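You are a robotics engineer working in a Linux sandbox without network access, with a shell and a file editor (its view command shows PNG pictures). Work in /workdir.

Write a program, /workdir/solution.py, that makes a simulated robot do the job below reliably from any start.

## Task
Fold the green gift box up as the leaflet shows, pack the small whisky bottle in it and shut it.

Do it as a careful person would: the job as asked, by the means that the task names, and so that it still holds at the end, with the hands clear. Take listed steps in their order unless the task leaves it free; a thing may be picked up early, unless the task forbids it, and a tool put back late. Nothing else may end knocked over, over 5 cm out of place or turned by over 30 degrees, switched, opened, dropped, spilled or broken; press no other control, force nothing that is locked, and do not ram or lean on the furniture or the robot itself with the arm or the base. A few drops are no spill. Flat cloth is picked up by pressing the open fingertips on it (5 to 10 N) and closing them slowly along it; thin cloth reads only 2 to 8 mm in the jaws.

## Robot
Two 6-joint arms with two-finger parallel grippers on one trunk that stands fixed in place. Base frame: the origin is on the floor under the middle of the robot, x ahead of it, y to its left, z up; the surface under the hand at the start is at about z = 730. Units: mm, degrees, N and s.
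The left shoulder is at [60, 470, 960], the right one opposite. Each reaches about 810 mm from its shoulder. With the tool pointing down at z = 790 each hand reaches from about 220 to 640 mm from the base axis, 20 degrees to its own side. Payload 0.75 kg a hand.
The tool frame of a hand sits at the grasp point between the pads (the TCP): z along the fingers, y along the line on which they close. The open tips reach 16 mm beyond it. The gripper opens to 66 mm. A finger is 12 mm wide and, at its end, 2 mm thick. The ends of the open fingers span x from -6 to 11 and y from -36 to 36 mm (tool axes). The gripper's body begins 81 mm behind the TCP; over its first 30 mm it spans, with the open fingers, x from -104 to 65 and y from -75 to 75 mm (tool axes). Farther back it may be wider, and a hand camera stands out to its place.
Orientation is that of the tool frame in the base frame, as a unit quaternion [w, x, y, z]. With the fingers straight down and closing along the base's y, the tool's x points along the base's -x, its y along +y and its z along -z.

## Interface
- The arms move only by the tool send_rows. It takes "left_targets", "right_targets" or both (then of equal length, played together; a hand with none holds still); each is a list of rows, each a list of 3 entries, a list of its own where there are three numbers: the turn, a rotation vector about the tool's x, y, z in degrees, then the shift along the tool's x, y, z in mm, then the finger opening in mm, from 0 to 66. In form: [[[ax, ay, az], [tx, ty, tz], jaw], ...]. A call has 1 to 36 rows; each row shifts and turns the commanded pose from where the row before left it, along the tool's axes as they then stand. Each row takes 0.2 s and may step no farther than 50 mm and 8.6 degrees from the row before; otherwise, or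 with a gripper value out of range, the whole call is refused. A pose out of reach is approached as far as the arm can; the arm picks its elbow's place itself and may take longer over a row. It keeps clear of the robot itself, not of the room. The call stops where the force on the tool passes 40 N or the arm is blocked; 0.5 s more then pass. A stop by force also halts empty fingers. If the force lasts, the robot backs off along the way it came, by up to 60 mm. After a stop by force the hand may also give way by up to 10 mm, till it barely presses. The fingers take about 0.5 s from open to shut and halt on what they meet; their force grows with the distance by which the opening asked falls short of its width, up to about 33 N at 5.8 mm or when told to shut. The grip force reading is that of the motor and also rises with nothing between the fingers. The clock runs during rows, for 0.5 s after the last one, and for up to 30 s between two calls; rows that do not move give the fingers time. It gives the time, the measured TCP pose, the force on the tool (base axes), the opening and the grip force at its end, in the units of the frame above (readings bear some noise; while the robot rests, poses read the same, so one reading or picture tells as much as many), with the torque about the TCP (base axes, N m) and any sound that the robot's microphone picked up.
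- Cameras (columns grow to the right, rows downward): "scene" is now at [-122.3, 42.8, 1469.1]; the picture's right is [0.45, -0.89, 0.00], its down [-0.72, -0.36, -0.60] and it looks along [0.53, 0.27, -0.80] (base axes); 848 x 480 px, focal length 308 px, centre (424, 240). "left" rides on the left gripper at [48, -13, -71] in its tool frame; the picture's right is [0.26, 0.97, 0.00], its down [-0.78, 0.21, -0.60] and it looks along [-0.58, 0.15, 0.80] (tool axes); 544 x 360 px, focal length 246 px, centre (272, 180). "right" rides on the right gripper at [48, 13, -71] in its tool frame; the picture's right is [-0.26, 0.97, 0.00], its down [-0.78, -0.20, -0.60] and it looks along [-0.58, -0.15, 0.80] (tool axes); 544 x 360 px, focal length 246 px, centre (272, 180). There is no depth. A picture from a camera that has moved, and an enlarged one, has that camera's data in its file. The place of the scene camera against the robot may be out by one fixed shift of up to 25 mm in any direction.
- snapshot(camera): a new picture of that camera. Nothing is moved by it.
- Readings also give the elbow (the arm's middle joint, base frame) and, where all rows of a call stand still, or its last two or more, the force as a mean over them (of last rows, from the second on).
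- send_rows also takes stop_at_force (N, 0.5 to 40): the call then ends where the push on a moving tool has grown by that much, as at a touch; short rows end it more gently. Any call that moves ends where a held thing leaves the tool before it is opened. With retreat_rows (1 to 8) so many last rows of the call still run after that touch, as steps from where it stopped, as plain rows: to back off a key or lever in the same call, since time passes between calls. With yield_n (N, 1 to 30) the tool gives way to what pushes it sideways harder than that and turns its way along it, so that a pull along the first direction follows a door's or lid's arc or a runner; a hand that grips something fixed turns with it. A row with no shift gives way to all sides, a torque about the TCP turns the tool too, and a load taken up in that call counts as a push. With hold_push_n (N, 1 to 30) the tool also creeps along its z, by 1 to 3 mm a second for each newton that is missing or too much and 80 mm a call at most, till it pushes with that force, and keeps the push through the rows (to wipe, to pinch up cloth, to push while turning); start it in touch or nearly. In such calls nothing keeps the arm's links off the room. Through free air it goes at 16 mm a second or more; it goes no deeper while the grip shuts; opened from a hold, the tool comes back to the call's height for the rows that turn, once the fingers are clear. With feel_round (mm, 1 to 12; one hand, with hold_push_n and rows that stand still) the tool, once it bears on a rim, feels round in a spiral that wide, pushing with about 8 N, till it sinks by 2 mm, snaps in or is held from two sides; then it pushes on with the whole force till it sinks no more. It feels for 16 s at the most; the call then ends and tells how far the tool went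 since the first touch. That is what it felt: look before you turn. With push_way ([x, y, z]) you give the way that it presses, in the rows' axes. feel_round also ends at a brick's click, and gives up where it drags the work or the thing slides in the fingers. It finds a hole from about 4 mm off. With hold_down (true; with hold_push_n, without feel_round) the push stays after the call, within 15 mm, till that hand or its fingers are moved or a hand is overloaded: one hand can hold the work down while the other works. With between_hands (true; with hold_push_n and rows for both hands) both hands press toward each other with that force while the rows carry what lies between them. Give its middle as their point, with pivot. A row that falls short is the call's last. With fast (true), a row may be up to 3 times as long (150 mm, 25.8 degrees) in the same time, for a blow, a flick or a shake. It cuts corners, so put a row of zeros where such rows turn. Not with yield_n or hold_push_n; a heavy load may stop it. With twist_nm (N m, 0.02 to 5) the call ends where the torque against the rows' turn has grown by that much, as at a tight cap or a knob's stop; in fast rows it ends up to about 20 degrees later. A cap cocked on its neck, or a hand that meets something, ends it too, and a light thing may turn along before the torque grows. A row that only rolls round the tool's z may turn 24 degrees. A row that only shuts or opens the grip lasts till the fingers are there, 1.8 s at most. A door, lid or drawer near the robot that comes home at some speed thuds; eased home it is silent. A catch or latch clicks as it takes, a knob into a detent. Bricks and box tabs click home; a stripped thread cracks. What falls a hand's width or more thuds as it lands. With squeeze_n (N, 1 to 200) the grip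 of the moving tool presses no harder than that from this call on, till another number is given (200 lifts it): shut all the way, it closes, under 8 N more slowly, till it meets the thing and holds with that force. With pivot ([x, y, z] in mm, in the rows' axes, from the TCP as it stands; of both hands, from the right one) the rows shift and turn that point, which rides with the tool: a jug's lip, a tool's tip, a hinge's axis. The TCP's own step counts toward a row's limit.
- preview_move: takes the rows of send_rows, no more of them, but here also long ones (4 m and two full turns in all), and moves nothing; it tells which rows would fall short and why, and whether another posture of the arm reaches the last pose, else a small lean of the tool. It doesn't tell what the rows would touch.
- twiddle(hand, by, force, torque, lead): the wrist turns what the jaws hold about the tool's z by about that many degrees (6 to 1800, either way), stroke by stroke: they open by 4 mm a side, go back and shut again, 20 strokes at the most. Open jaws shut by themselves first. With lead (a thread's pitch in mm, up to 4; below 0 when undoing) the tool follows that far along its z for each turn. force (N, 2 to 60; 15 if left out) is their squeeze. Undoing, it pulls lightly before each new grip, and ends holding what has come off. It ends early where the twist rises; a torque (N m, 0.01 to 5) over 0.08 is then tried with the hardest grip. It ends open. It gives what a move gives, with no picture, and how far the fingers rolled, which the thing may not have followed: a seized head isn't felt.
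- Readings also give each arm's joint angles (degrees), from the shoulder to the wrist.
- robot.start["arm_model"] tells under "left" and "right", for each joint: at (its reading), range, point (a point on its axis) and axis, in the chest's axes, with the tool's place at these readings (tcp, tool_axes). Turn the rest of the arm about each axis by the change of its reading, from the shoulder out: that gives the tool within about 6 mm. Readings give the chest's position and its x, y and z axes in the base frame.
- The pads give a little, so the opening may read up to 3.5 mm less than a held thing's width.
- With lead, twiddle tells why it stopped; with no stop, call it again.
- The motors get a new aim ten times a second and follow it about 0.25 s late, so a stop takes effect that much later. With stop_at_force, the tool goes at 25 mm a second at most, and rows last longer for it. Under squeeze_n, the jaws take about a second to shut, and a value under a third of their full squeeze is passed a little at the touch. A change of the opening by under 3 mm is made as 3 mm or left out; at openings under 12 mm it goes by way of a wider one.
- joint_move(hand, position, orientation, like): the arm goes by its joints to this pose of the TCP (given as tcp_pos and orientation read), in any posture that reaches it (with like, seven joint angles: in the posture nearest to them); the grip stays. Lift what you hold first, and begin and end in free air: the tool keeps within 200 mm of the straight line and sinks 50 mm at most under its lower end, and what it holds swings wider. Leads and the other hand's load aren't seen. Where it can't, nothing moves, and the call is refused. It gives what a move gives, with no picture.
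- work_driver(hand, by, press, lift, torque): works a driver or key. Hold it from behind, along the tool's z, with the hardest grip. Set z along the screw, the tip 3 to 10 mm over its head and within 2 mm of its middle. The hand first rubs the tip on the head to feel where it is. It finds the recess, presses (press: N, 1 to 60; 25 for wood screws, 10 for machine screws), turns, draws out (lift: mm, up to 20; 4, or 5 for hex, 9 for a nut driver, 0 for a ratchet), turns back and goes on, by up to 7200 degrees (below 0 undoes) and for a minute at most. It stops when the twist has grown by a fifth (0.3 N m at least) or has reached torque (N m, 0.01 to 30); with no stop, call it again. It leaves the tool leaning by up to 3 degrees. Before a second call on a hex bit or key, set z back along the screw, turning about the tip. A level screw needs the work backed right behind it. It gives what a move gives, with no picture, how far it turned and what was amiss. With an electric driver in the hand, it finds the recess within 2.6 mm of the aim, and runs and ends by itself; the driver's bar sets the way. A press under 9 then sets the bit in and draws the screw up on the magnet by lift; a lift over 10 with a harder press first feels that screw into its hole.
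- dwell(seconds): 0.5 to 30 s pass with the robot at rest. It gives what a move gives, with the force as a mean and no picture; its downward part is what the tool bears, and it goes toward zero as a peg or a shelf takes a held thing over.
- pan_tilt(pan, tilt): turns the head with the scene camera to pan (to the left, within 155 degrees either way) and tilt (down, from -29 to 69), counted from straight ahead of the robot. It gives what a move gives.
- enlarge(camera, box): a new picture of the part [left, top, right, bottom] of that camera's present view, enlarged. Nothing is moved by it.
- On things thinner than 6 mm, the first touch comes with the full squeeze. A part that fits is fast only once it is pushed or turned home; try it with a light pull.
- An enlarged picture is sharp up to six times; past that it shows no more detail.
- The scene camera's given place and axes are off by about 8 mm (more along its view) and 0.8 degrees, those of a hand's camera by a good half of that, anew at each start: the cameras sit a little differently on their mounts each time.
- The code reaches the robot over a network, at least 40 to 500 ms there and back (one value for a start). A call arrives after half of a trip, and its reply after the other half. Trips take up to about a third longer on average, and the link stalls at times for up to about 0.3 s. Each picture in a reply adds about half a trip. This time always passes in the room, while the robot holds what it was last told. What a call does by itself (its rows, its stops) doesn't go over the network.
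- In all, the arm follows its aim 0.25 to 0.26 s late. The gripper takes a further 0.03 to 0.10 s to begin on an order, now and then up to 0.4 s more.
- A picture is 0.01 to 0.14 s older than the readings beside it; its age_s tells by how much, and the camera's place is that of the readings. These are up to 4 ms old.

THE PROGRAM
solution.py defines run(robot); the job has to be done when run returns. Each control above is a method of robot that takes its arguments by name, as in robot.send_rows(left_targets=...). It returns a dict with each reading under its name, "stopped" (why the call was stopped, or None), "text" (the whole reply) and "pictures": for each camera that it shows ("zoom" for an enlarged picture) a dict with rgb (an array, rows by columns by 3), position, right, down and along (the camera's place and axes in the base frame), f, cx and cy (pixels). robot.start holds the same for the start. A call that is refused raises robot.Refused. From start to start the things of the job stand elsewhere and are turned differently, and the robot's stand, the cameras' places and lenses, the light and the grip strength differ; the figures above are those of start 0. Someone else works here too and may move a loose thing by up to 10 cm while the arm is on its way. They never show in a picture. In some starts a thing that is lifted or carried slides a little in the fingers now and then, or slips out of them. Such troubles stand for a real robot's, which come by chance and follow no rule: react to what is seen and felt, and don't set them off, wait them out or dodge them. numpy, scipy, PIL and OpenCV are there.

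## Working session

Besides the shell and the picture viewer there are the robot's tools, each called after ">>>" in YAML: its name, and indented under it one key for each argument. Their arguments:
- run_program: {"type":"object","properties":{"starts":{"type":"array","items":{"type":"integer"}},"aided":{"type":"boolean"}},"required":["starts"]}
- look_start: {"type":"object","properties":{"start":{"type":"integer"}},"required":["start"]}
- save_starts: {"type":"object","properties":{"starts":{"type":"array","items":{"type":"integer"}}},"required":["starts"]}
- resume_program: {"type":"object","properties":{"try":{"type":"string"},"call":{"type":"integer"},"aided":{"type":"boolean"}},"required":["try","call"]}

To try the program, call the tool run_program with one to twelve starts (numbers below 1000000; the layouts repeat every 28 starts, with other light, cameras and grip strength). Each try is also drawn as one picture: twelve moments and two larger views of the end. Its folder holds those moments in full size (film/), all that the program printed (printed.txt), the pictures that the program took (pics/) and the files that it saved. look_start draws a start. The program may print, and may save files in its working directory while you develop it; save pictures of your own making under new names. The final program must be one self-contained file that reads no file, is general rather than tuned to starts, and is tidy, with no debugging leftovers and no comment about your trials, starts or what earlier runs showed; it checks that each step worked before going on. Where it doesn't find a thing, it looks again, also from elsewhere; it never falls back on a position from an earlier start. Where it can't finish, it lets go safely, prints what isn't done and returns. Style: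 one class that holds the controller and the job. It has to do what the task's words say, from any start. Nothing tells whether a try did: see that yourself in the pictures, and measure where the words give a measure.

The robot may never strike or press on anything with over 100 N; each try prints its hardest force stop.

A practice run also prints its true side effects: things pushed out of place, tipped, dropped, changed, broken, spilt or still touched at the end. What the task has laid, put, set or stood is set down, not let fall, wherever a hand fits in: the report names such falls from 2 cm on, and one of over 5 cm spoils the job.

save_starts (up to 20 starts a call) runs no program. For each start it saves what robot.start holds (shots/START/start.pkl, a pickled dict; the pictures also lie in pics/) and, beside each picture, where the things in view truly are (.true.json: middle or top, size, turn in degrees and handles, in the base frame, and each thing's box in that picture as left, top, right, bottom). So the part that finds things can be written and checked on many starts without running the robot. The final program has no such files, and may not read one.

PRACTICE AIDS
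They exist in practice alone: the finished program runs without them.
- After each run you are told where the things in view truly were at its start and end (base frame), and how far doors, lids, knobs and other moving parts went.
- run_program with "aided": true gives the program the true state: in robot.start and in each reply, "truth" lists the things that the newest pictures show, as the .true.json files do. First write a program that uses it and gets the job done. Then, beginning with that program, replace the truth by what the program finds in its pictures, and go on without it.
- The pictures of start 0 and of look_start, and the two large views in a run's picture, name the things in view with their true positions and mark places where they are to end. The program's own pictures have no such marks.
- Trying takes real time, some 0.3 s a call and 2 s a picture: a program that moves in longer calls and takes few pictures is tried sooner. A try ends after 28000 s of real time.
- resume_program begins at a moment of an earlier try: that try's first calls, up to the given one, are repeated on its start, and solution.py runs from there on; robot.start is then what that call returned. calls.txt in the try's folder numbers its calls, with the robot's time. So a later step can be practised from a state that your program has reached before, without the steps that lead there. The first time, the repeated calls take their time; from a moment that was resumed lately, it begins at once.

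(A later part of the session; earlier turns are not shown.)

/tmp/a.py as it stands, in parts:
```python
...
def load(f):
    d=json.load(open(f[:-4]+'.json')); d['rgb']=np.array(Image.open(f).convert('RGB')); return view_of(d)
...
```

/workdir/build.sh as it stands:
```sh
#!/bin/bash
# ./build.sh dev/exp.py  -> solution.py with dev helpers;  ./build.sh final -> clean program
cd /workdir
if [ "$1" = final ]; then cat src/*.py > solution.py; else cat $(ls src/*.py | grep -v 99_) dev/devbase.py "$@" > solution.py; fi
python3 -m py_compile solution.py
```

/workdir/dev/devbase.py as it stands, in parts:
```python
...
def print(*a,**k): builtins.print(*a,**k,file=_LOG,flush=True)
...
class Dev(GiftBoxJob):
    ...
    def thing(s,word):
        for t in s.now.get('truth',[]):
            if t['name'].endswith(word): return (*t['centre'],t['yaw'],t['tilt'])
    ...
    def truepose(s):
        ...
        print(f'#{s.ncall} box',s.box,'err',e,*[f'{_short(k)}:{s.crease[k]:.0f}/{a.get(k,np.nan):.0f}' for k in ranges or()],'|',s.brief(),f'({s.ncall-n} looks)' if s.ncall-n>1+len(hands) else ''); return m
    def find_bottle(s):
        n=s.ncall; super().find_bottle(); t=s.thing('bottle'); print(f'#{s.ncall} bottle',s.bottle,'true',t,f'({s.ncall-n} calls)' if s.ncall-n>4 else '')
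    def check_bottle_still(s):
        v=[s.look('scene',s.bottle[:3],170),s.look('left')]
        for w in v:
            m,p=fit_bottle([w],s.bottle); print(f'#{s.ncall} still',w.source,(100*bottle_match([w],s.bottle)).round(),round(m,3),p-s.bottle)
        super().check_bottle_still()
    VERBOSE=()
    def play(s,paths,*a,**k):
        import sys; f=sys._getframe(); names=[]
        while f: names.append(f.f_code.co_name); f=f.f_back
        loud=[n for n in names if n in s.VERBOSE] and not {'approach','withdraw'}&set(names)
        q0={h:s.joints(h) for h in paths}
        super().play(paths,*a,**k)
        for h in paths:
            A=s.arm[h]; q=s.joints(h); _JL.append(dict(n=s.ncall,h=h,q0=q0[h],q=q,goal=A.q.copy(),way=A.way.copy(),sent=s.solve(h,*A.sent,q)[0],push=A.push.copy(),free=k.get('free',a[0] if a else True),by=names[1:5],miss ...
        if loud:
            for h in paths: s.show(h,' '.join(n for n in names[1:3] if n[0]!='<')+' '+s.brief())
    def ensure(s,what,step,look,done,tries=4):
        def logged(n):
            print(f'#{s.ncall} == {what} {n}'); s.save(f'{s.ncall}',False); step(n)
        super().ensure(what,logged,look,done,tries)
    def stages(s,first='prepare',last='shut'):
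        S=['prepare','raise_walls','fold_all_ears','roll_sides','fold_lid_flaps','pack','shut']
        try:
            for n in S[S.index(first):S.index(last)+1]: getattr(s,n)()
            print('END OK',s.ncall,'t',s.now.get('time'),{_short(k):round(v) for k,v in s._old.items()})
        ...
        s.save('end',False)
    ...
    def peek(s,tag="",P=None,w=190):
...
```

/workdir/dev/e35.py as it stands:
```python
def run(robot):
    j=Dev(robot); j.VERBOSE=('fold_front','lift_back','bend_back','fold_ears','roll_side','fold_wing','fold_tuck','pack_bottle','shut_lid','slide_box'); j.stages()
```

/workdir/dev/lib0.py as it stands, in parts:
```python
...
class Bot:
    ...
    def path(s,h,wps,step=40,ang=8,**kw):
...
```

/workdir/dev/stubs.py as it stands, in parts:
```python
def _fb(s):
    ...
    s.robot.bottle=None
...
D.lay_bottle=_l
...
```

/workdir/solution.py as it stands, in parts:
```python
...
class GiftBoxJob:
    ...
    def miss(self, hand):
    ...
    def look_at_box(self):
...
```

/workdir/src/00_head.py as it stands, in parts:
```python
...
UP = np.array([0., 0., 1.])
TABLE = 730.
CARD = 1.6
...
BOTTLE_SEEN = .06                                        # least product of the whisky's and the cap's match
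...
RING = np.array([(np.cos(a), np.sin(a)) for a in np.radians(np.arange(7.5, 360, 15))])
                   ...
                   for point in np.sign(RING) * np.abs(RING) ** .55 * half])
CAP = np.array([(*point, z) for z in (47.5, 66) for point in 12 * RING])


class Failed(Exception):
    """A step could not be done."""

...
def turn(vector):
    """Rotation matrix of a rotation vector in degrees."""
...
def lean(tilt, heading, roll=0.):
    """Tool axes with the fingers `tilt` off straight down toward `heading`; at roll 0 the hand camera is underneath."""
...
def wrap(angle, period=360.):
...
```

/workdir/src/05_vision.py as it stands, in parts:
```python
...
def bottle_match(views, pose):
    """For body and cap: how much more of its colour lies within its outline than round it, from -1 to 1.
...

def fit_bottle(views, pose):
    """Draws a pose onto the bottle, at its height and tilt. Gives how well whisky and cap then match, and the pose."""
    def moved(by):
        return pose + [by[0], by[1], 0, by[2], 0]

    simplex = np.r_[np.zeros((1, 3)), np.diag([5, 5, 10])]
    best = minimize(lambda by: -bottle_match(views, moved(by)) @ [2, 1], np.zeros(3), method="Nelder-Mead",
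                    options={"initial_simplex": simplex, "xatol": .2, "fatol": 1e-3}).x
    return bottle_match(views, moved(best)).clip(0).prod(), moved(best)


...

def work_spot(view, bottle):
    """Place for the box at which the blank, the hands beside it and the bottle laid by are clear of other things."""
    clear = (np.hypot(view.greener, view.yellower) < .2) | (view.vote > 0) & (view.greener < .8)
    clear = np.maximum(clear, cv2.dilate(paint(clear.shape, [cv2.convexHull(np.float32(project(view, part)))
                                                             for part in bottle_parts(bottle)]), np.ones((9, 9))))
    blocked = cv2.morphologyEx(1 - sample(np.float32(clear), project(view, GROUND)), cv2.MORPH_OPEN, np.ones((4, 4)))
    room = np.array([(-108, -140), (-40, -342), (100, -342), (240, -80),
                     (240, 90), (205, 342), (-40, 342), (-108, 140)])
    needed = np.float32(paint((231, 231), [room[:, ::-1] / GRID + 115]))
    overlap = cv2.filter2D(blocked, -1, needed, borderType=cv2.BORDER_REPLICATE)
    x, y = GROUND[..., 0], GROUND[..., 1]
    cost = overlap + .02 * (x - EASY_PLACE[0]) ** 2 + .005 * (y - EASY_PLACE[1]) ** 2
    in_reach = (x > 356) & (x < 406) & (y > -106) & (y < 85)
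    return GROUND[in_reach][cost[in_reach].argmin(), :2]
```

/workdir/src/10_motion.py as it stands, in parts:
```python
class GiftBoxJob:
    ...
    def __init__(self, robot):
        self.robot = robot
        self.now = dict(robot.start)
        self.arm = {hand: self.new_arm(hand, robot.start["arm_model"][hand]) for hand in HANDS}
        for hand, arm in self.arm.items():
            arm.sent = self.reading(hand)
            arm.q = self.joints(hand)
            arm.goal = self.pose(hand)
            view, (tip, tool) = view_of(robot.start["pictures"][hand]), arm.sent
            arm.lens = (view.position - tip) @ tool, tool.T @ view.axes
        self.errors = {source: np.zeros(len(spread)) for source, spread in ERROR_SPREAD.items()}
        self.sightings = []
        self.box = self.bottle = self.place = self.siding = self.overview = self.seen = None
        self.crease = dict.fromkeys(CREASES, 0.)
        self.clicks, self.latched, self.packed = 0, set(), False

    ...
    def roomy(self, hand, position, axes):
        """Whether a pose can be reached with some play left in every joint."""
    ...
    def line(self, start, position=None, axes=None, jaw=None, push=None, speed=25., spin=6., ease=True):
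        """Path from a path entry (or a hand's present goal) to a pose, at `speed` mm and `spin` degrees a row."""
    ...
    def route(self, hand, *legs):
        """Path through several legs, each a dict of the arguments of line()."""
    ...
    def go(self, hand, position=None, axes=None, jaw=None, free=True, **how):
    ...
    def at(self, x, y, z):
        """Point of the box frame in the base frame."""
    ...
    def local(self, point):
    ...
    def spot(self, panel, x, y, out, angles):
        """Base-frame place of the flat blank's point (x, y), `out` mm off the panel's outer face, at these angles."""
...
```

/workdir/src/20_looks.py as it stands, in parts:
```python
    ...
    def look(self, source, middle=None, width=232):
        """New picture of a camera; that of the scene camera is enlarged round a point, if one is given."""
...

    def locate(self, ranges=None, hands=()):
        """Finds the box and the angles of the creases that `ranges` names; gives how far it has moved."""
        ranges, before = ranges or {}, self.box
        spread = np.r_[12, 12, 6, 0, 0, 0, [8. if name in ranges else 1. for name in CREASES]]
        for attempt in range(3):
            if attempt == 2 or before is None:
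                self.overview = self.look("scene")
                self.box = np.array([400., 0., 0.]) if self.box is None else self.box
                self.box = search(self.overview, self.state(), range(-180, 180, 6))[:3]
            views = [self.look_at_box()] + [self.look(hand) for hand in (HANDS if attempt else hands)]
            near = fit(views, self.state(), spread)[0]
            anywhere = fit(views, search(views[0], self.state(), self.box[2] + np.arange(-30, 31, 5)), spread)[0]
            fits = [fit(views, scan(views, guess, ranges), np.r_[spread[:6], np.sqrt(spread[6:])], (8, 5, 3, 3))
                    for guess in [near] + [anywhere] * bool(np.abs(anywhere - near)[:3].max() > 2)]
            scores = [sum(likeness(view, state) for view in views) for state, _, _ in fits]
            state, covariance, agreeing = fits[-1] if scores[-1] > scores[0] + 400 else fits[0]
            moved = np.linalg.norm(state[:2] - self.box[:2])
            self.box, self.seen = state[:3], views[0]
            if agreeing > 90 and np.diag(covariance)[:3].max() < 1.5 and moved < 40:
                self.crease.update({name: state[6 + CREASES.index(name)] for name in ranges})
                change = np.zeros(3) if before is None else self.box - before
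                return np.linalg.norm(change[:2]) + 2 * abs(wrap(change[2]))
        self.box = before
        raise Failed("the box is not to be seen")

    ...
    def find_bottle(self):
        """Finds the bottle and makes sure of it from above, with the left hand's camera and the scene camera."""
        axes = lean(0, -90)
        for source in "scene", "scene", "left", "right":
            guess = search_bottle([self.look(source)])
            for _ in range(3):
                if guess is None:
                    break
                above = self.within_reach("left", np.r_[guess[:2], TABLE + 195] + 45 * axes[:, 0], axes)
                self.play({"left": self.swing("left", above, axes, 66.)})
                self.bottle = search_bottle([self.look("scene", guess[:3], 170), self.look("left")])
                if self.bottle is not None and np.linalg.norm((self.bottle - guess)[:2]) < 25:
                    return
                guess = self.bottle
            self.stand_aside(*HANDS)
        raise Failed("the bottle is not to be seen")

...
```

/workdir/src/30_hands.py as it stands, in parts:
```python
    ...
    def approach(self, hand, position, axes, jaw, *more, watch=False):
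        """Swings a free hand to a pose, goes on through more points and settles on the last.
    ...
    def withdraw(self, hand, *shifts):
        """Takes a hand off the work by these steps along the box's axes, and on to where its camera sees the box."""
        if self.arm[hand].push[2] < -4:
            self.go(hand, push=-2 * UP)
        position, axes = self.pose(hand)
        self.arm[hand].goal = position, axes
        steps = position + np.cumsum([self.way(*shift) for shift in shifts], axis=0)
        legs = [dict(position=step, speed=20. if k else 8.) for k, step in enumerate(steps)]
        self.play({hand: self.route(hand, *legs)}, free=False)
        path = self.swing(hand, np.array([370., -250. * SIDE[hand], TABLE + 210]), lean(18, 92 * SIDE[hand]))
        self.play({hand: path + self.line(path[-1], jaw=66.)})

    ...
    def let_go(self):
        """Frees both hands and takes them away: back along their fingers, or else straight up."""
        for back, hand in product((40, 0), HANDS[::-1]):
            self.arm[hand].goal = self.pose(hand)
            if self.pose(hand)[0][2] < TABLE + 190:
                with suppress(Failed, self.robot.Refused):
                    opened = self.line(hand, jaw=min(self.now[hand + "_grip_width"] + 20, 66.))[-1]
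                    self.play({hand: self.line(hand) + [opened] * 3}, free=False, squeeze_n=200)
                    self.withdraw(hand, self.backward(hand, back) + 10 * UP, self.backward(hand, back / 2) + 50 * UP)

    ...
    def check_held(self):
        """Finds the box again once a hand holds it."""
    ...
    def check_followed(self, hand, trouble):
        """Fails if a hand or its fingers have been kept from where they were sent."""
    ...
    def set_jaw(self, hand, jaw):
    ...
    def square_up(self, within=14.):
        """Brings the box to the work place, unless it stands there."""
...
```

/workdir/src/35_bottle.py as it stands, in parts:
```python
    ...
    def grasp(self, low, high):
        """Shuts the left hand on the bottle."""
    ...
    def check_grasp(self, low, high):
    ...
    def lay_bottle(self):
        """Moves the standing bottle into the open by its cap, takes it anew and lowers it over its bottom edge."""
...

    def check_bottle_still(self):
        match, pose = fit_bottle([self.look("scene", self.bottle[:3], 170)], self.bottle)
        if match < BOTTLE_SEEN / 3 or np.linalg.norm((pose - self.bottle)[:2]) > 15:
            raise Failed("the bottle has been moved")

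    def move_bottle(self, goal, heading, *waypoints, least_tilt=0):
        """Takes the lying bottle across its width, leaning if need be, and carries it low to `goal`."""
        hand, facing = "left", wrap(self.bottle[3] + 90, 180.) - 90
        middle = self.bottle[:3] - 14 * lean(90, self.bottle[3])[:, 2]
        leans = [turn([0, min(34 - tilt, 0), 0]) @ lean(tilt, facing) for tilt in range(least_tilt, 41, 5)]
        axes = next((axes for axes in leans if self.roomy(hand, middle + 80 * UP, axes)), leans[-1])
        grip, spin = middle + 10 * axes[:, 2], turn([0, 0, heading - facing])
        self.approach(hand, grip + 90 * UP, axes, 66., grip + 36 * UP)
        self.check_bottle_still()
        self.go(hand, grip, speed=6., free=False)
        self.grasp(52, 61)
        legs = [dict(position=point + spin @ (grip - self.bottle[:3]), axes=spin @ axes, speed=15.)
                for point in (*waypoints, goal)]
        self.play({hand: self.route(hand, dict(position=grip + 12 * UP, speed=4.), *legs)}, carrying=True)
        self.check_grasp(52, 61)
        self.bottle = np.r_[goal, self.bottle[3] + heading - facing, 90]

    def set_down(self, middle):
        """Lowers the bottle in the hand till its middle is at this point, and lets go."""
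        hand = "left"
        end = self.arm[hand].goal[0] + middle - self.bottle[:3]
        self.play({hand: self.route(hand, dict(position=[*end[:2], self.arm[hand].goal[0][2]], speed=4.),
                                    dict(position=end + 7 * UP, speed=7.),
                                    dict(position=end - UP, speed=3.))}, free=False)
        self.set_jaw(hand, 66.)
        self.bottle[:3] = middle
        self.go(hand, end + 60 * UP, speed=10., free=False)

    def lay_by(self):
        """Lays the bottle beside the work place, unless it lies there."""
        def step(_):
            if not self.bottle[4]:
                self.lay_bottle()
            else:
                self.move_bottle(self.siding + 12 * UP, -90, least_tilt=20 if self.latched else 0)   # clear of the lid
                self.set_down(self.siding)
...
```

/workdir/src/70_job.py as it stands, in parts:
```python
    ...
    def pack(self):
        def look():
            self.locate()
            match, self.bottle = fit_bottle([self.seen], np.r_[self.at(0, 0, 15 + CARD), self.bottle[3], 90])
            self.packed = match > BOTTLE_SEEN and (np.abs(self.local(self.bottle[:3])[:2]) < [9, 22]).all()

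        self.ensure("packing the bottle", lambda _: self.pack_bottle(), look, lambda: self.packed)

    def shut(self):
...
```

```bash
cd /workdir && python3 - <<'E'
import sys,re; sys.path.insert(0,'dev'); from sub import sub
sub('00','''CAP = np.array([(*point, z) for z in (47.5, 66) for point in 12 * RING])
''','''CAP = np.array([(*point, z) for z in (47.5, 66) for point in 12 * RING])

# Tilt of the bottle and height of its cap as it stands or lies, and as it may be propped on a wall of the box.
ON_TABLE, PROPPED = [(0, 123), (90, 15)], [(55, 82), (70, 56), (112, 16)]
''')
s=open('src/05_vision.py').read()
a=s.index('def fit_bottle'); b=s.index('def work_spot')
s=s[:a]+'''def fit_bottle(views, pose, loose=False):
    """Draws a pose onto the bottle, in height and tilt only if these are `loose`. Gives the match and the pose."""
    steps = np.diag([5, 5, -5, 10, 10])[[True, True, loose, True, loose]]
    options = {"initial_simplex": np.eye(len(steps) + 1, len(steps), -1), "xatol": .04, "fatol": 1e-3}
    for _ in range(3 if loose else 1):
        pose = pose + minimize(lambda by: -bottle_match(views, pose + by @ steps) @ [2, 1], np.zeros(len(steps)),
                               method="Nelder-Mead", options=options).x @ steps
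    return bottle_match(views, pose).clip(0).prod(), pose


def search_bottle(views, rests):
    """Tries the bottle, in each way of resting, with its cap on every small red spot. Gives the best pose, or None."""
    poses = []
    for view in views:
        size = 8 * view.focus / np.linalg.norm(view.position - [430, 150, TABLE + 70])
        spots = cv2.GaussianBlur(view.red, (0, 0), size * .7) - cv2.GaussianBlur(view.red, (0, 0), size * 2)
        spots[spots < cv2.dilate(spots, np.ones((15, 15)))] = 0
        for row, column in sorted(np.argwhere(spots > .08), key=lambda spot: -spots[tuple(spot)])[:40]:
            ray = view.axes @ np.r_[([column, row] - view.centre) / view.focus, 1]
            for tilt, height in rests:
                cap = view.position + ray * (TABLE + height - view.position[2]) / ray[2]
                if 200 < cap[0] < 700 and abs(cap[1]) < 450:
                    poses += [np.r_[cap + 57 * lean(-tilt, heading)[:, 2], heading, tilt]
                              for heading in (range(0, 360, 15) if tilt else range(0, 180, 20))]
    poses.sort(key=lambda pose: -bottle_match(views, pose).clip(0).prod())
    match, pose = max((fit_bottle(views, pose, pose[4] % 90 > 0) for pose in poses[:6]),
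                      key=lambda entry: entry[0], default=(0, None))
    if match and 0 < abs(pose[4] - 90) < 10:
        match, pose = fit_bottle(views, np.r_[pose[:2], TABLE + 15, pose[3], 90])
    return pose if match > BOTTLE_SEEN else None


'''+s[b:]
open('src/05_vision.py','w').write(s)
sub('20','search_bottle([self.look(source)])','search_bottle([self.look(source)], ON_TABLE)',
 '''search_bottle([self.look("scene", guess[:3], 170), self.look("left")])''','''search_bottle(self.look_at_bottle(guess), ON_TABLE + PROPPED * bool(self.latched))''',
 '''    def locate(self, ranges=None''','''    def look_at_bottle(self, pose):
        return [self.look("scene", pose[:3], 170), self.look("left")]

    def locate(self, ranges=None''')
sub('10','self.clicks, self.latched, self.packed = 0, set(), False','self.clicks, self.latched = 0, set()')
s=open('src/35_bottle.py').read()
a=s.index('    def check_bottle_still')
s=s[:a]+'''    def check_bottle_still(self):
        """Fails unless the scene camera or the left hand's sees the bottle where it was last found."""
        fits = [fit_bottle([view], self.bottle) for view in self.look_at_bottle(self.bottle)]
        if not any(match > BOTTLE_SEEN / 3 and np.linalg.norm((pose - self.bottle)[:2]) < 15 for match, pose in fits):
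            raise Failed("the bottle has been moved")

    def take_bottle(self, least_tilt=0):
        """Takes the lying bottle across its width, with the hand leaning as far as its reach needs."""
        hand, facing = "left", wrap(self.bottle[3] + 90, 180.) - 90
        middle = self.bottle[:3] + 14 * lean(-self.bottle[4], self.bottle[3])[:, 2]
        leans = [turn([0, min(34 - tilt, 0), 0]) @ lean(tilt, facing) for tilt in range(least_tilt, 41, 5)]
        axes = next((axes for axes in leans if self.roomy(hand, middle + 80 * UP, axes)), leans[-1])
        grip = middle + 10 * axes[:, 2]
        self.approach(hand, grip + 90 * UP, axes, 66., grip + 36 * UP)
        self.check_bottle_still()
        self.go(hand, grip, speed=6., free=False)
        self.grasp(52, 61)

    def carry_bottle(self, heading, *points, lift=0.):
        """Lifts the bottle in the hand, turns it along `heading` and carries its middle through these points."""
        hand, spin = "left", wrap(heading - self.bottle[3], 180.)
        (grip, axes), rot = self.arm[hand].goal, turn(spin * UP)
        legs = [dict(position=point + rot @ (grip - self.bottle[:3]), axes=rot @ axes, speed=15.) for point in points]
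        self.play({hand: self.route(hand, dict(position=grip + lift * UP, speed=4.), *legs)}, carrying=True)
        self.check_grasp(52, 61)
        self.bottle = np.r_[points[-1], self.bottle[3] + spin, self.bottle[4]]

    def check_seat(self):
        """Finds the bottle in the fingers, where it may have slid; fails if it is no longer level."""
        match, pose = fit_bottle(self.look_at_bottle(self.bottle), self.bottle, loose=True)
        if match < BOTTLE_SEEN / 3 or abs(pose[4] - 90) > 12:
            raise Failed("the bottle has tipped in the fingers")
        self.bottle = pose

    def set_down(self, middle):
        """Lowers the bottle in the hand till its middle is at this point, and lets go."""
        hand = "left"
        end = self.arm[hand].goal[0] + middle - self.bottle[:3]
        self.play({hand: self.route(hand, dict(position=[*end[:2], self.arm[hand].goal[0][2]], speed=4.),
                                    dict(position=end + 7 * UP, speed=7.),
                                    dict(position=end - UP, speed=3.))}, carrying=True)
        self.set_jaw(hand, 66.)
        self.bottle = np.r_[middle, self.bottle[3], 90]
        self.go(hand, end + 60 * UP, speed=10., free=False)

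    def way_in(self):
        """Points that the bottle passes on its way from the siding, up to where it clears the box's left wall."""
        return [self.siding + 12 * UP, self.at(-170, 10, 30), self.at(-165, -12, 82)]

    def lay_by(self):
        """Lays the bottle on the siding, a place beside the work, unless it lies there."""
        def step(_):
            if not self.bottle[4]:
                self.lay_bottle()
                return
            self.take_bottle(20 if self.latched else 0)         # leaning, the hand is clear of the raised lid
            if self.bottle[4] == 90:
                self.carry_bottle(-90, self.siding + 12 * UP, lift=12.)
            else:                                               # off the box's wall, with room for its lower end
                self.carry_bottle(-90, *self.way_in()[::-1] + 18 * UP, lift=TABLE + 100 - self.bottle[2])
            self.set_down(self.siding)

        self.ensure("laying the bottle by", step, self.find_bottle,
                    lambda: self.bottle[4] == 90 and np.linalg.norm(self.bottle[:3] - self.siding) < 20, tries=7)

    def pack_bottle(self):
        """Carries the bottle in over the left wall, with a look before and after it; on trouble it goes back."""
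        self.lay_by()
        self.square_up()
        self.take_bottle()
        way = self.way_in()
        for points, lift in (way[1:], 12.), ([self.at(0, -12, 82)], 0.):
            self.carry_bottle(self.box[2], *points, lift=lift or way[2][2] - self.bottle[2])
            try:
                self.check_held()
                self.check_seat()
            except Failed:
                self.carry_bottle(-90, way[2] + 18 * UP, way[1], way[0], lift=18.)
                self.set_down(self.siding)
                raise
        self.set_down(self.at(0, -2, 15 + CARD))
        self.withdraw("left", (-30, -10, 50))
'''
open('src/35_bottle.py','w').write(s)
sub('70','''            self.packed = match > BOTTLE_SEEN and (np.abs(self.local(self.bottle[:3])[:2]) < [9, 22]).all()

        self.ensure("packing the bottle", lambda _: self.pack_bottle(), look, lambda: self.packed)
''','''            if match < BOTTLE_SEEN or not packed(8, 10):
                self.find_bottle()
                self.withdraw("left", (0, 0, 10))

        def packed(x=14, y=27):
            return self.bottle[4] == 90 and (np.abs(self.local(self.bottle[:3])[:2]) < [x, y]).all()

        self.find_bottle()
        self.ensure("packing the bottle", lambda _: self.pack_bottle(), look, packed, tries=6)
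''')
sub('50','''        self.play({hand: self.route(hand, *legs)}, free=False)
''','''        for part in legs[:-2], legs[-2:-1], legs[-1:]:
            self.play({hand: self.route(hand, *part)}, free=False)
            self.check_followed(hand, "the flap has jammed on the finger")
''')
sub('30','''        """Frees both hands and takes them away: back along their fingers, or else straight up."""
''','''        """Frees both hands and takes them away: back along their fingers, or else straight up."""
        if self.arm["left"].jaw == 0 and self.now["left_grip_width"] > 50:      # first lower the bottle till it rests
            self.arm["left"].goal = position, _ = self.pose("left")
            with suppress(Failed, self.robot.Refused):
                self.play({"left": self.line("left", [*position[:2], TABLE + 5], speed=5.)}, False, stop_at_force=18)
''')
sub('dev/devbase.py',"""        v=[s.look('scene',s.bottle[:3],170),s.look('left')]
        for w in v:
            m,p=fit_bottle([w],s.bottle); print(f'#{s.ncall} still',w.source,(100*bottle_match([w],s.bottle)).round(),round(m,3),p-s.bottle)
        super().check_bottle_still()
""","""        super().check_bottle_still()
    def look_at_bottle(s,p):
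        Dev._v=v=super().look_at_bottle(p); return v
    def check_seat(s):
        b=s.bottle.copy(); t0=time.process_time()
        try: super().check_seat()
        finally:
            t1=time.process_time()-t0; t=s.thing('bottle'); print(f'#{s.ncall} seat planned',b,'true',t,f'cpu {t1:.1f}')
            for v in Dev._v,Dev._v[1:]:
                m,p=fit_bottle(v,b,True); print('    ',len(v),round(m,2),p)
    def set_down(s,m):
        super().set_down(m); s.look('left'); print(f'#{s.ncall} set down',m,s.thing('bottle'))
""")
E
sed -i "s/^G\['fit_bottle'\].*/G['fit_bottle']=lambda v,p,*a,**k:(1,p)/" dev/stubs.py
./build.sh dev/e35.py; awk 'length>120' src/*.py; (SPOT=388,-100 GAP=-100 LIM=6 python3 dev/dry.py -q 7; SPOT=388,80 GAP=85 LIM=6 python3 dev/dry.py -q 3)
```

```text
7 ok calls 335 time 766 {'hands': (5, 'fold_front', 116), 'box left': (-3, 'fold_wing', 251), 'box right': (-3, 'fold_tuck', 292)}
3 ok calls 340 time 780 {'hands': (5, 'fold_front', 121), 'box left': (-3, 'fold_wing', 256), 'box right': (-3, 'fold_tuck', 297)}
```

```bash
cd /workdir && python3 - <<'E'
import sys,re; sys.path.insert(0,'dev'); from sub import sub
s=open('src/35_bottle.py').read()
a=s.index('    def way_in')
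s=s[:a]+'''    def way_in(self):
        """Points that the bottle passes from the siding up to where it can cross the box's left wall."""
        return np.array([self.siding + 12 * UP, self.at(-170, 10, 30), self.at(-165, -12, 76)])

    def carry_back(self):
        """Carries the bottle from over the box to the siding, with room for an end that hangs low."""
        self.carry_bottle(-90, *self.way_in()[::-1] + 24 * UP, lift=TABLE + 100 - self.bottle[2])

    def lay_by(self):
        """Lays the bottle on the siding, a place beside the work, unless it lies there."""
        def step(_):
            if not self.bottle[4]:
                return self.lay_bottle()
            self.take_bottle(20 if self.latched else 0)         # leaning, the hand is clear of the raised lid
            if self.bottle[4] == 90:
                self.carry_bottle(-90, self.siding + 12 * UP)
            else:
                self.carry_back()
            self.set_down(self.siding)

        self.ensure("laying the bottle by", step, self.find_bottle,
                    lambda: self.bottle[4] == 90 and np.linalg.norm(self.bottle[:3] - self.siding) < 20, tries=7)

    def pack_bottle(self):
        """Carries the bottle in over the left wall, with a look before and after it; on trouble it goes back."""
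        self.lay_by()
        self.square_up()
        self.take_bottle()
        for points in self.way_in()[1:], [self.at(0, -12, 82)]:
            self.carry_bottle(self.box[2], *points)
            try:
                self.check_held()
                self.check_seat()
            except Failed:
                self.carry_back()
                self.set_down(self.siding)
                raise
        self.set_down(self.at(0, -2, 15 + CARD))
        self.withdraw("left", (-30, -10, 50))
'''
open('src/35_bottle.py','w').write(s)
sub('35','*points, lift=0.)','*points, lift=12.)')
E
grep -H "== packing" runs/062_*/log.txt; cat > dev/e47.py <<'E'
# resume before packing; lets the bottle fall at chosen X to try the recovery
import glob
def state_for(robot):
    for f in glob.glob('/workdir/runs/0*/log.txt'):
        for n in re.findall(r'#(\d+) == packing the bottle 0',open(f).read()):
            p=f[:-7]+f'state_{n}.pkl'
            try:
                if abs(pickle.load(open(p,'rb'))['now']['time']-robot.start.get('time',0))<2 and np.abs(np.subtract(pickle.load(open(p,'rb'))['now']['left_tcp_pos'],robot.start['left_tcp_pos'])).max()<.4: return p
            except FileNotFoundError: pass
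class Drop(Dev):
    def carry_bottle(s,h,*pts,**k):
        if len(pts)==1 and abs(s.local(pts[0])[0])<5 and s.drops:
            x=s.drops.pop(0)
            if x=='stop':
                super().carry_bottle(h,s.at(-100,-12,82)); raise Failed('test stop')
            super().carry_bottle(h,s.at(x,-12,72)); s.set_jaw('left',66.); s.peek('dropped at %d'%x); print(s.thing('bottle')); raise Failed('test drop')
        super().carry_bottle(h,*pts,**k)
E
cat > dev/e48.py <<'E'
def run(robot):
    j=Drop.load(robot,ST); j.overview=j.look('scene'); j.drops=DROPS; j.VERBOSE=('take_bottle','set_down','let_go'); j.stages('pack','shut')
E
```

```text
runs/062_start12/log.txt:#403 == packing the bottle 0
runs/062_start15/log.txt:#400 == packing the bottle 0
runs/062_start17/log.txt:#419 == packing the bottle 0
runs/062_start19/log.txt:#419 == packing the bottle 0
runs/062_start20/log.txt:#406 == packing the bottle 0
runs/062_start23/log.txt:#414 == packing the bottle 0
runs/062_start24/log.txt:#401 == packing the bottle 0
runs/062_start25/log.txt:#417 == packing the bottle 0
runs/062_start26/log.txt:#410 == packing the bottle 0
runs/062_start36/log.txt:#414 == packing the bottle 0
runs/062_start38/log.txt:#420 == packing the bottle 0
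runs/062_start44/log.txt:#444 == packing the bottle 0
```

```bash
cd /workdir && python3 - <<'E'
s=open('dev/e47.py').read(); s=s[:s.index('import glob')]+s[s.index('class Drop'):]; open('dev/e47.py','w').write(s)
E
echo "ST='/workdir/runs/062_start19/state_419.pkl'; DROPS=[-120,-50,'stop']" > /tmp/p.py; ./build.sh dev/e47.py dev/e48.py /tmp/p.py
```

```text
(no output)
```

>>> resume_program:
  try: "062_start19"
  call: 419
  aided: true

```text
start 19: the program ran to its end; ended at 1173 s after 148 calls; force stops 0; side effects: small whisky bottle was let fall 5 cm into its place; picture: runs/069_start19/film.png
truly, at the start (base frame, mm): green gift box middle [386.0, -105.0, 731.0], turned 157.0 degrees; small whisky bottle middle [426.0, 165.0, 796.0], turned 41.0 degrees; green gift box inside top [385.0, -109.0, 732.0], turned 157.0 degrees; green gift box left lid wing middle [409.0, -273.0, 731.0], turned to 0.0 degrees (shut 90.0, open 0.0); green gift box left back ear middle [450.0, -210.0, 731.0], turned to 0.0 degrees (shut 90.0, open 0.0); green gift box lid middle [330.0, -236.0, 731.0], turned to -0.0 degrees (shut 90.0, open 0.0); green gift box tuck flap middle [303.0, -299.0, 731.0], turned to -0.0 degrees (shut 90.0, open 0.0); green gift box left wall top middle [501.0, -155.0, 731.0], turned to -0.0 degrees (shut 90.0, open 0.0); green gift box left inner wall middle [522.0, -164.0, 731.0], turned to 0.0 degrees (shut 90.0, open 0.0); green gift box back wall middle [358.0, -171.0, 731.0], turned to -0.0 degrees (shut 90.0, open 0.0); green gift box left outer wall middle [480.0, -146.0, 731.0], turned to -0.0 degrees (shut 90.0, open 0.0); folded red t-shirt middle [452.0, -514.0, 759.0], turned -89.0 degrees; folded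 red t-shirt middle [469.0, -509.0, 739.0], turned -91.0 degrees; green gift box right lid wing middle [248.0, -204.0, 731.0], turned to 0.0 degrees (shut 90.0, open 0.0); green gift box right front ear middle [322.0, -1.0, 731.0], turned to -0.0 degrees (shut 90.0, open 0.0); green gift box left front ear middle [506.0, -80.0, 731.0], turned to -0.0 degrees (shut 90.0, open 0.0)
truly, at the end (base frame, mm): green gift box inside top [391.0, 7.0, 732.0], turned -90.0 degrees; green gift box left wall top middle [387.0, 86.0, 773.0], turned to 89.1 degrees (shut 90.0, open 0.0); end post middle [496.0, 355.0, 753.0], turned 90.0 degrees; brass finial middle [313.0, 380.0, 743.0], turned 90.0 degrees; green gift box right wall top middle [386.0, -72.0, 773.0], turned to 90.2 degrees (shut 90.0, open 0.0); green gift box left outer wall middle [387.0, 88.0, 752.0], turned to 89.3 degrees (shut 90.0, open 0.0); green gift box left lid wing middle [385.0, 80.0, 757.0], turned to 88.4 degrees (shut 90.0, open 0.0); green gift box left inner wall middle [387.0, 83.0, 753.0], turned to 89.9 degrees (shut 90.0, open 0.0); green gift box right outer wall middle [386.0, -74.0, 752.0], turned to 89.3 degrees (shut 90.0, open 0.0); green gift box right lid wing middle [384.0, -65.0, 757.0], turned to 90.7 degrees (shut 90.0, open 0.0); green gift box right inner wall middle [386.0, -69.0, 753.0], turned to 88.8 degrees (shut 90.0, open 0.0); end post middle [496.0, 435.0, 753.0], turned 90.0 degrees; brass finial middle [313.0, 450.0, 743.0], turned 90.0 degrees; green gift box lid middle [387.0, 7.0, 772.0], turned to 90.1 degrees (shut 90.0, open 0.0); green gift box tuck flap middle [338.0, 7.0, 753.0], turned to 89.3 degrees (shut 90.0, open 0.0); green gift box front wall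 middle [336.0, 7.0, 752.0], turned to 89.4 degrees (shut 90.0, open 0.0)
truly, parts that move: green gift box left lid wing turns from 90 (shut) to 0 (open) degrees: 0 at the start, 0 to 172 on the way, 88.4 at the end; green gift box left back ear turns from 90 (shut) to 0 (open) degrees: 0 at the start, -76 to 162.1 on the way, 89.4 at the end; green gift box lid turns from 90 (shut) to 0 (open) degrees: -0 at the start, -69.9 to 90.1 on the way, 90.1 at the end; green gift box tuck flap turns from 90 (shut) to 0 (open) degrees: -0 at the start, -0 to 113.4 on the way, 89.3 at the end; green gift box left wall top turns from 90 (shut) to 0 (open) degrees: -0 at the start, -0.4 to 103.2 on the way, 89.1 at the end; green gift box left inner wall turns from 90 (shut) to 0 (open) degrees: 0 at the start, 0 to 108.1 on the way, 89.9 at the end; green gift box back wall turns from 90 (shut) to 0 (open) degrees: -0 at the start, -0.1 to 165.8 on the way, 91.2 at the end; green gift box left outer wall turns from 90 (shut) to 0 (open) degrees: -0 at the start, -0.1 to 90.6 on the way, 89.3 at the end
```

```bash
cd /workdir && cut -c1-170 runs/069_start19/log.txt | awk '{$1=$1};1'
```

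```text
#424 bottle [548.4 234.5 745. 269.6 90. ] true (553.0, 229.0, 744.0, 0.0, 90)
#424 == packing the bottle 0
#429 go take_bottle l at [-234.1 158.6 5.7] miss [-0.1 0.2 0.7] E [ 0.1 0.2 -0.7] w 66.0
#430 set_jaw grasp l at [-233.9 158.6 5.4] miss [0.1 0.1 0.4] E [ 0. 0. -0.3] w 56.7
#432 box [388.4 15.9 -90.6] err [-0.7 4.4 0.1] |
#434 seat planned [377.5 181. 806. 269.5 90. ] true (380.0, 178.0, 802.0, -1.0, 91) cpu 0.2
2 0.4 [375.4 182.5 803.1 270.9 92.8]
1 0.45 [376.6 181. 802.3 269.6 93.1]
#437 dropped at -120
(392.0, 121.0, 764.0, 3.0, 71)
packing the bottle: test drop
#438 let_go ensure l at [-132.9 -9.8 64. ] miss [ 0.2 0.4 -0. ] E [-0.2 -0.2 0.2] w 66.0
#441 box [396.1 -1.1 -89.8] err [-0.9 3.5 0.2] |
#445 bottle [388.8 125.8 763.4 274.1 71.9] true (392.0, 121.0, 764.0, 3.0, 71)
#447 == packing the bottle 1
#447 == laying the bottle by 0
#451 go take_bottle l at [-136.2 -7.5 20.4] miss [ 0.7 -0.1 0.8] E [ 0.1 0.2 -0.9] w 66.0
#452 set_jaw grasp l at [-136. -7.9 19.4] miss [ 0.9 -0.5 -0.2] E [-0.6 -0.2 0.7] w 56.7
#455 set_down set_down l at [-240.2 156.2 6. ] miss [4.2 1.3 5.7] E [ 0. 0.8 -4.1] w 56.7
#456 set_jaw set_down l at [-241.3 156.9 2.6] miss [3.1 2. 2.3] E [-0.9 -1. -0.5] w 66.0
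#457 go set_down l at [-244.2 154.5 58.9] miss [ 0.2 -0.4 -2.3] E [-0.6 -0.7 2. ] w 66.0
#458 set down [550. 234. 745.] (555.0, 223.0, 744.0, -1.0, 90)
#462 bottle [550.3 227.3 745. 269.4 90. ] true (555.0, 223.0, 744.0, -1.0, 90)
#462 == placing the box 0
#469 box [397.1 -1. -89.8] err [-1.2 3.7 0.2] |
#474 box [388.2 12.6 -90.1] err [-1.3 4.1 0.2] |
#479 go take_bottle l at [-228.6 160.3 4.2] miss [ 0.4 -1.5 -0.8] E [0. 0.5 0.3] w 66.0
#480 set_jaw grasp l at [-228.4 161.5 4.2] miss [ 0.6 -0.3 -0.8] E [-0.2 -0.3 0.7] w 56.7
#482 box [388.3 12.5 -90.1] err [-1. 3.9 0.3] |
#484 seat planned [376.6 177.7 806. 269.9 90. ] true (379.0, 179.0, 790.0, -3.0, 91) cpu 0.1
2 0.25 [368.4 181.8 800.2 270.1 95.1]
1 0.44 [374.3 181.1 790. 268.1 93.3]
#487 dropped at -50 lw=88
(390.0, -18.0, 746.0, 2.0, 90)
packing the bottle: test drop
#488 let_go ensure l at [-57.5 -3.2 69. ] miss [1.1 0.4 1.1] E [-0.3 -0.2 -0.6] w 66.0
#491 box [396.8 -9.6 -85.8] err [-0.9 3.7 0.3] |
#491 == shutting the lid 0
#491 == placing the box 0
#498 box [397.3 -9.9 -86.1] err [-1.3 3.8 0.2] |
#503 box [388.9 13.2 -90. ] err [-1.1 4.3 0. ] |
#511 box [388.2 13.3 -89.8] err [-1.7 4.4 0.2] | lid=52
#515 box [388. 13.1 -90.1] err [-1.5 4.2 0.2] |
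#541 box [387.4 11.4 -90.5] err [-1.3 4.2 0.5] lid:52/54 tuck:51/50 | tuck=50
#541 == shutting the lid 1
#546 box [387.1 11.7 -90.6] err [-1.6 4.6 0.3] |
#550 box [385.8 11.5 -90.5] err [-1.3 4.4 0.2] |
#567 box [385. 11.4 -90. ] err [-1.5 4.6 0.3] lid:89/90 tuck:85/nan | lid=90
END OK 567 t 1172.2 {'tuck': 50, 'lw': 88, 'lid': 90, 'rw': 91, 'lbe': 89, 'back': 91, 'rbe': 89, 'front': 91, 'lfe': 89, 'rfe': 89, 'lo': 89, 'lt': 89, 'li': 90, 'ri': 8
```

```bash
cd /workdir && python3 - <<'E'
import sys,re; sys.path.insert(0,'dev'); from sub import sub
s=open('src/35_bottle.py').read()
a=s.index('    def check_seat'); b=s.index('    def set_down')
s=s[:a]+'''    def check_seat(self):
        """Finds the bottle in the fingers, where it may have slid or tipped: by the hand's camera, then the scene's."""
        match, pose = fit_bottle([self.look("left")], self.bottle, loose=True)
        if match > BOTTLE_SEEN:
            self.bottle[2] += np.clip(pose[2] - self.bottle[2], -20, 3)
            self.bottle[4] = pose[4]
        match, pose = fit_bottle([self.seen], self.bottle)
        if match > BOTTLE_SEEN:
            self.bottle[:3] += self.way(np.clip((pose - self.bottle)[:3] @ self.way(1, 0, 0), -20, 20), 0, 0)
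        if abs(self.bottle[4] - 90) > 25:
            raise Failed("the bottle has tipped in the fingers")

'''+s[b:]
a=s.index('    def pack_bottle')
s=s[:a]+'''    def carry_in(self, *points):
        """Carries the bottle toward the box and looks at both; if something is amiss, it is laid by again."""
        self.carry_bottle(self.box[2], *points)
        try:
            self.check_held()
            self.check_seat()
        except Failed:
            self.carry_back()
            self.set_down(self.siding)
            raise

    def bottle_inside(self, x=14, y=27):
        """Whether the bottle lies flat and no farther than this from the middle of the box."""
        return self.bottle[4] == 90 and (np.abs(self.local(self.bottle[:3])[:2]) < [x, y]).all()

    def pack_bottle(self):
        """Lays the bottle in the middle of the box, which leaves room at both ends for the lid's wings."""
        if self.bottle_inside():
            self.take_bottle()
            self.carry_bottle(self.box[2], self.at(0, -2, 28))
        else:
            self.lay_by()
            self.square_up()
            self.take_bottle()
            self.carry_in(*self.way_in()[1:])
            self.carry_in(self.at(0, -12, 80 + abs(self.bottle[4] - 90)))
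        self.set_down(self.at(0, -2, 15 + CARD))
        self.laid = True
        self.withdraw("left", (-30, -10, 50))
'''
open('src/35_bottle.py','w').write(s)
sub('10','self.clicks, self.latched = 0, set()','self.clicks, self.latched, self.laid = 0, set(), False')
sub('70','not packed(8, 10)','not self.bottle_inside(8, 10)','''        def packed(x=14, y=27):
            return self.bottle[4] == 90 and (np.abs(self.local(self.bottle[:3])[:2]) < [x, y]).all()
''','''        def packed():
            """A bottle that has slipped into the box is laid anew, unless the fingers do not fit in beside it."""
            return self.bottle_inside() and (self.laid or not self.bottle_inside(y=8))
''')
s=open('dev/devbase.py').read()
a=s.index('    def look_at_bottle'); b=s.index('    VERBOSE=()')
s=s[:a]+'''    def check_seat(s):
        b=s.bottle.copy()
        try: super().check_seat()
        finally: print(f'#{s.ncall} seat planned',b,'now',s.bottle-b,'true',s.thing('bottle'),'miss',s.miss('left'))
    def set_down(s,m):
        super().set_down(m); s.look_at_box(); t=s.thing('bottle'); p=s.truepose()
        print(f'#{s.ncall} set down',m,t,'true local',t and (np.r_[t[0]-p[0],t[1]-p[1],0]@turn([0,0,np.nan_to_num(p[2])]))[:2])
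'''+s[b:]
open('dev/devbase.py','w').write(s)
E
./build.sh dev/e35.py; awk 'length>120' src/*.py; SPOT=388,-100 GAP=-100 LIM=6 python3 dev/dry.py -q 7
echo "ST='/workdir/runs/062_start19/state_419.pkl'; DROPS=['stop',-85,-68,-30]" > /tmp/p.py; ./build.sh dev/e47.py dev/e48.py /tmp/p.py
```

```text
7 ok calls 333 time 767 {'hands': (5, 'fold_front', 116), 'box left': (-3, 'fold_wing', 251), 'box right': (-3, 'fold_tuck', 292)}
```

>>> resume_program:
  try: "062_start19"
  call: 419
  aided: true

```text
start 19: the program crashed; ended at 1200 s after 174 calls; force stops 0; side effects: small whisky bottle was let fall 4 cm into its place; picture: runs/070_start19/film.png
truly, at the start (base frame, mm): green gift box middle [386.0, -105.0, 731.0], turned 157.0 degrees; small whisky bottle middle [426.0, 165.0, 796.0], turned 41.0 degrees; green gift box inside top [385.0, -109.0, 732.0], turned 157.0 degrees; green gift box left lid wing middle [409.0, -273.0, 731.0], turned to 0.0 degrees (shut 90.0, open 0.0); green gift box left back ear middle [450.0, -210.0, 731.0], turned to 0.0 degrees (shut 90.0, open 0.0); green gift box lid middle [330.0, -236.0, 731.0], turned to -0.0 degrees (shut 90.0, open 0.0); green gift box tuck flap middle [303.0, -299.0, 731.0], turned to -0.0 degrees (shut 90.0, open 0.0); green gift box left wall top middle [501.0, -155.0, 731.0], turned to -0.0 degrees (shut 90.0, open 0.0); green gift box left inner wall middle [522.0, -164.0, 731.0], turned to 0.0 degrees (shut 90.0, open 0.0); green gift box back wall middle [358.0, -171.0, 731.0], turned to -0.0 degrees (shut 90.0, open 0.0); green gift box left outer wall middle [480.0, -146.0, 731.0], turned to -0.0 degrees (shut 90.0, open 0.0); folded red t-shirt middle [452.0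, -514.0, 759.0], turned -89.0 degrees; folded red t-shirt middle [469.0, -509.0, 739.0], turned -91.0 degrees; green gift box right lid wing middle [248.0, -204.0, 731.0], turned to 0.0 degrees (shut 90.0, open 0.0); green gift box right front ear middle [322.0, -1.0, 731.0], turned to -0.0 degrees (shut 90.0, open 0.0); green gift box left front ear middle [506.0, -80.0, 731.0], turned to -0.0 degrees (shut 90.0, open 0.0)
truly, at the end (base frame, mm): green gift box middle [395.0, -12.0, 731.0], turned -89.0 degrees; small whisky bottle middle [384.0, -13.0, 746.0], turned 4.0 degrees; green gift box inside top [399.0, -12.0, 732.0], turned -89.0 degrees; green gift box right lid wing middle [462.0, -83.0, 825.0], turned to 90.5 degrees (shut 90.0, open 0.0); green gift box left lid wing middle [459.0, 61.0, 825.0], turned to 92.0 degrees (shut 90.0, open 0.0); green gift box right wall top middle [396.0, -91.0, 773.0], turned to 90.3 degrees (shut 90.0, open 0.0); end post middle [496.0, 355.0, 753.0], turned 90.0 degrees; brass finial middle [313.0, 380.0, 743.0], turned 90.0 degrees; green gift box left wall top middle [393.0, 67.0, 773.0], turned to 91.9 degrees (shut 90.0, open 0.0); green gift box right outer wall middle [396.0, -93.0, 752.0], turned to 89.3 degrees (shut 90.0, open 0.0); green gift box right front ear middle [367.0, -91.0, 750.0], turned to 89.4 degrees (shut 90.0, open 0.0); green gift box right inner wall middle [396.0, -88.0, 753.0], turned to 88.8 degrees (shut 90.0, open 0.0); green gift box right back ear middle [426.0, -90.0, 750.0], turned to 89.4 degrees (shut 90.0, open 0.0); green gift box left outer wall middle [393.0, 69.0, 752.0], turned to 89.3 degrees (shut 90.0, open 0.0); green gift box left inner wall middle [393.0, 64.0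, 752.0], turned to 87.1 degrees (shut 90.0, open 0.0); green gift box tuck flap middle [492.0, -10.0, 874.0], turned to 53.1 degrees (shut 90.0, open 0.0)
truly, parts that move: green gift box left lid wing turns from 90 (shut) to 0 (open) degrees: 0 at the start, 0 to 172 on the way, 92 at the end; green gift box left back ear turns from 90 (shut) to 0 (open) degrees: 0 at the start, -76 to 162.1 on the way, 89.4 at the end; green gift box lid turns from 90 (shut) to 0 (open) degrees: -0 at the start, -69.9 to 2.8 on the way, -32.7 at the end; green gift box tuck flap turns from 90 (shut) to 0 (open) degrees: -0 at the start, -0 to 105.5 on the way, 53.1 at the end; green gift box left wall top turns from 90 (shut) to 0 (open) degrees: -0 at the start, -0.4 to 103.2 on the way, 91.9 at the end; green gift box left inner wall turns from 90 (shut) to 0 (open) degrees: 0 at the start, 0 to 108.1 on the way, 87.1 at the end; green gift box back wall turns from 90 (shut) to 0 (open) degrees: -0 at the start, -0.1 to 165.8 on the way, 90.4 at the end; green gift box left outer wall turns from 90 (shut) to 0 (open) degrees: -0 at the start, -0.1 to 90.6 on the way, 89.3 at the end
Traceback (most recent call last):
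  File "solution.py", line 1594, in run
    j=Drop.load(robot,ST); j.overview=j.look('scene'); j.drops=DROPS; j.VERBOSE=('take_bottle','set_down','let_go'); j.stages('pack','shut')
                                                                                                                     ~~~~~~~~^^^^^^^^^^^^^^^
  File "solution.py", line 1560, in stages
    for n in S[S.index(first):S.index(last)+1]: getattr(s,n)()
                                                ~~~~~~~~~~~~^^
  File "solution.py", line 1461, in pack
    self.ensure("packing the bottle", lambda _: self.pack_bottle(), look, packed, tries=6)
    ~~~~~~~~~~~^^^^^^^^^^^^^^^^^^^^^^^^^^^^^^^^^^^^^^^^^^^^^^^^^^^^^^^^^^^^^^^^^^^^^^^^^^^
  File "solution.py", line 1556, in ensure
    super().ensure(what,logged,look,done,tries)
    ~~~~~~~~~~~~~~^^^^^^^^^^^^^^^^^^^^^^^^^^^^^
  File "solution.py", line 1382, in ensure
    if done():
       ~~~~^^
  File "solution.py", line 1458, in packed
    return self.bottle_inside() and (self.laid or not self.bottle_inside(y=8))
                                     ^^^^^^^^^
AttributeError: 'Drop' object has no attribute 'laid'
```

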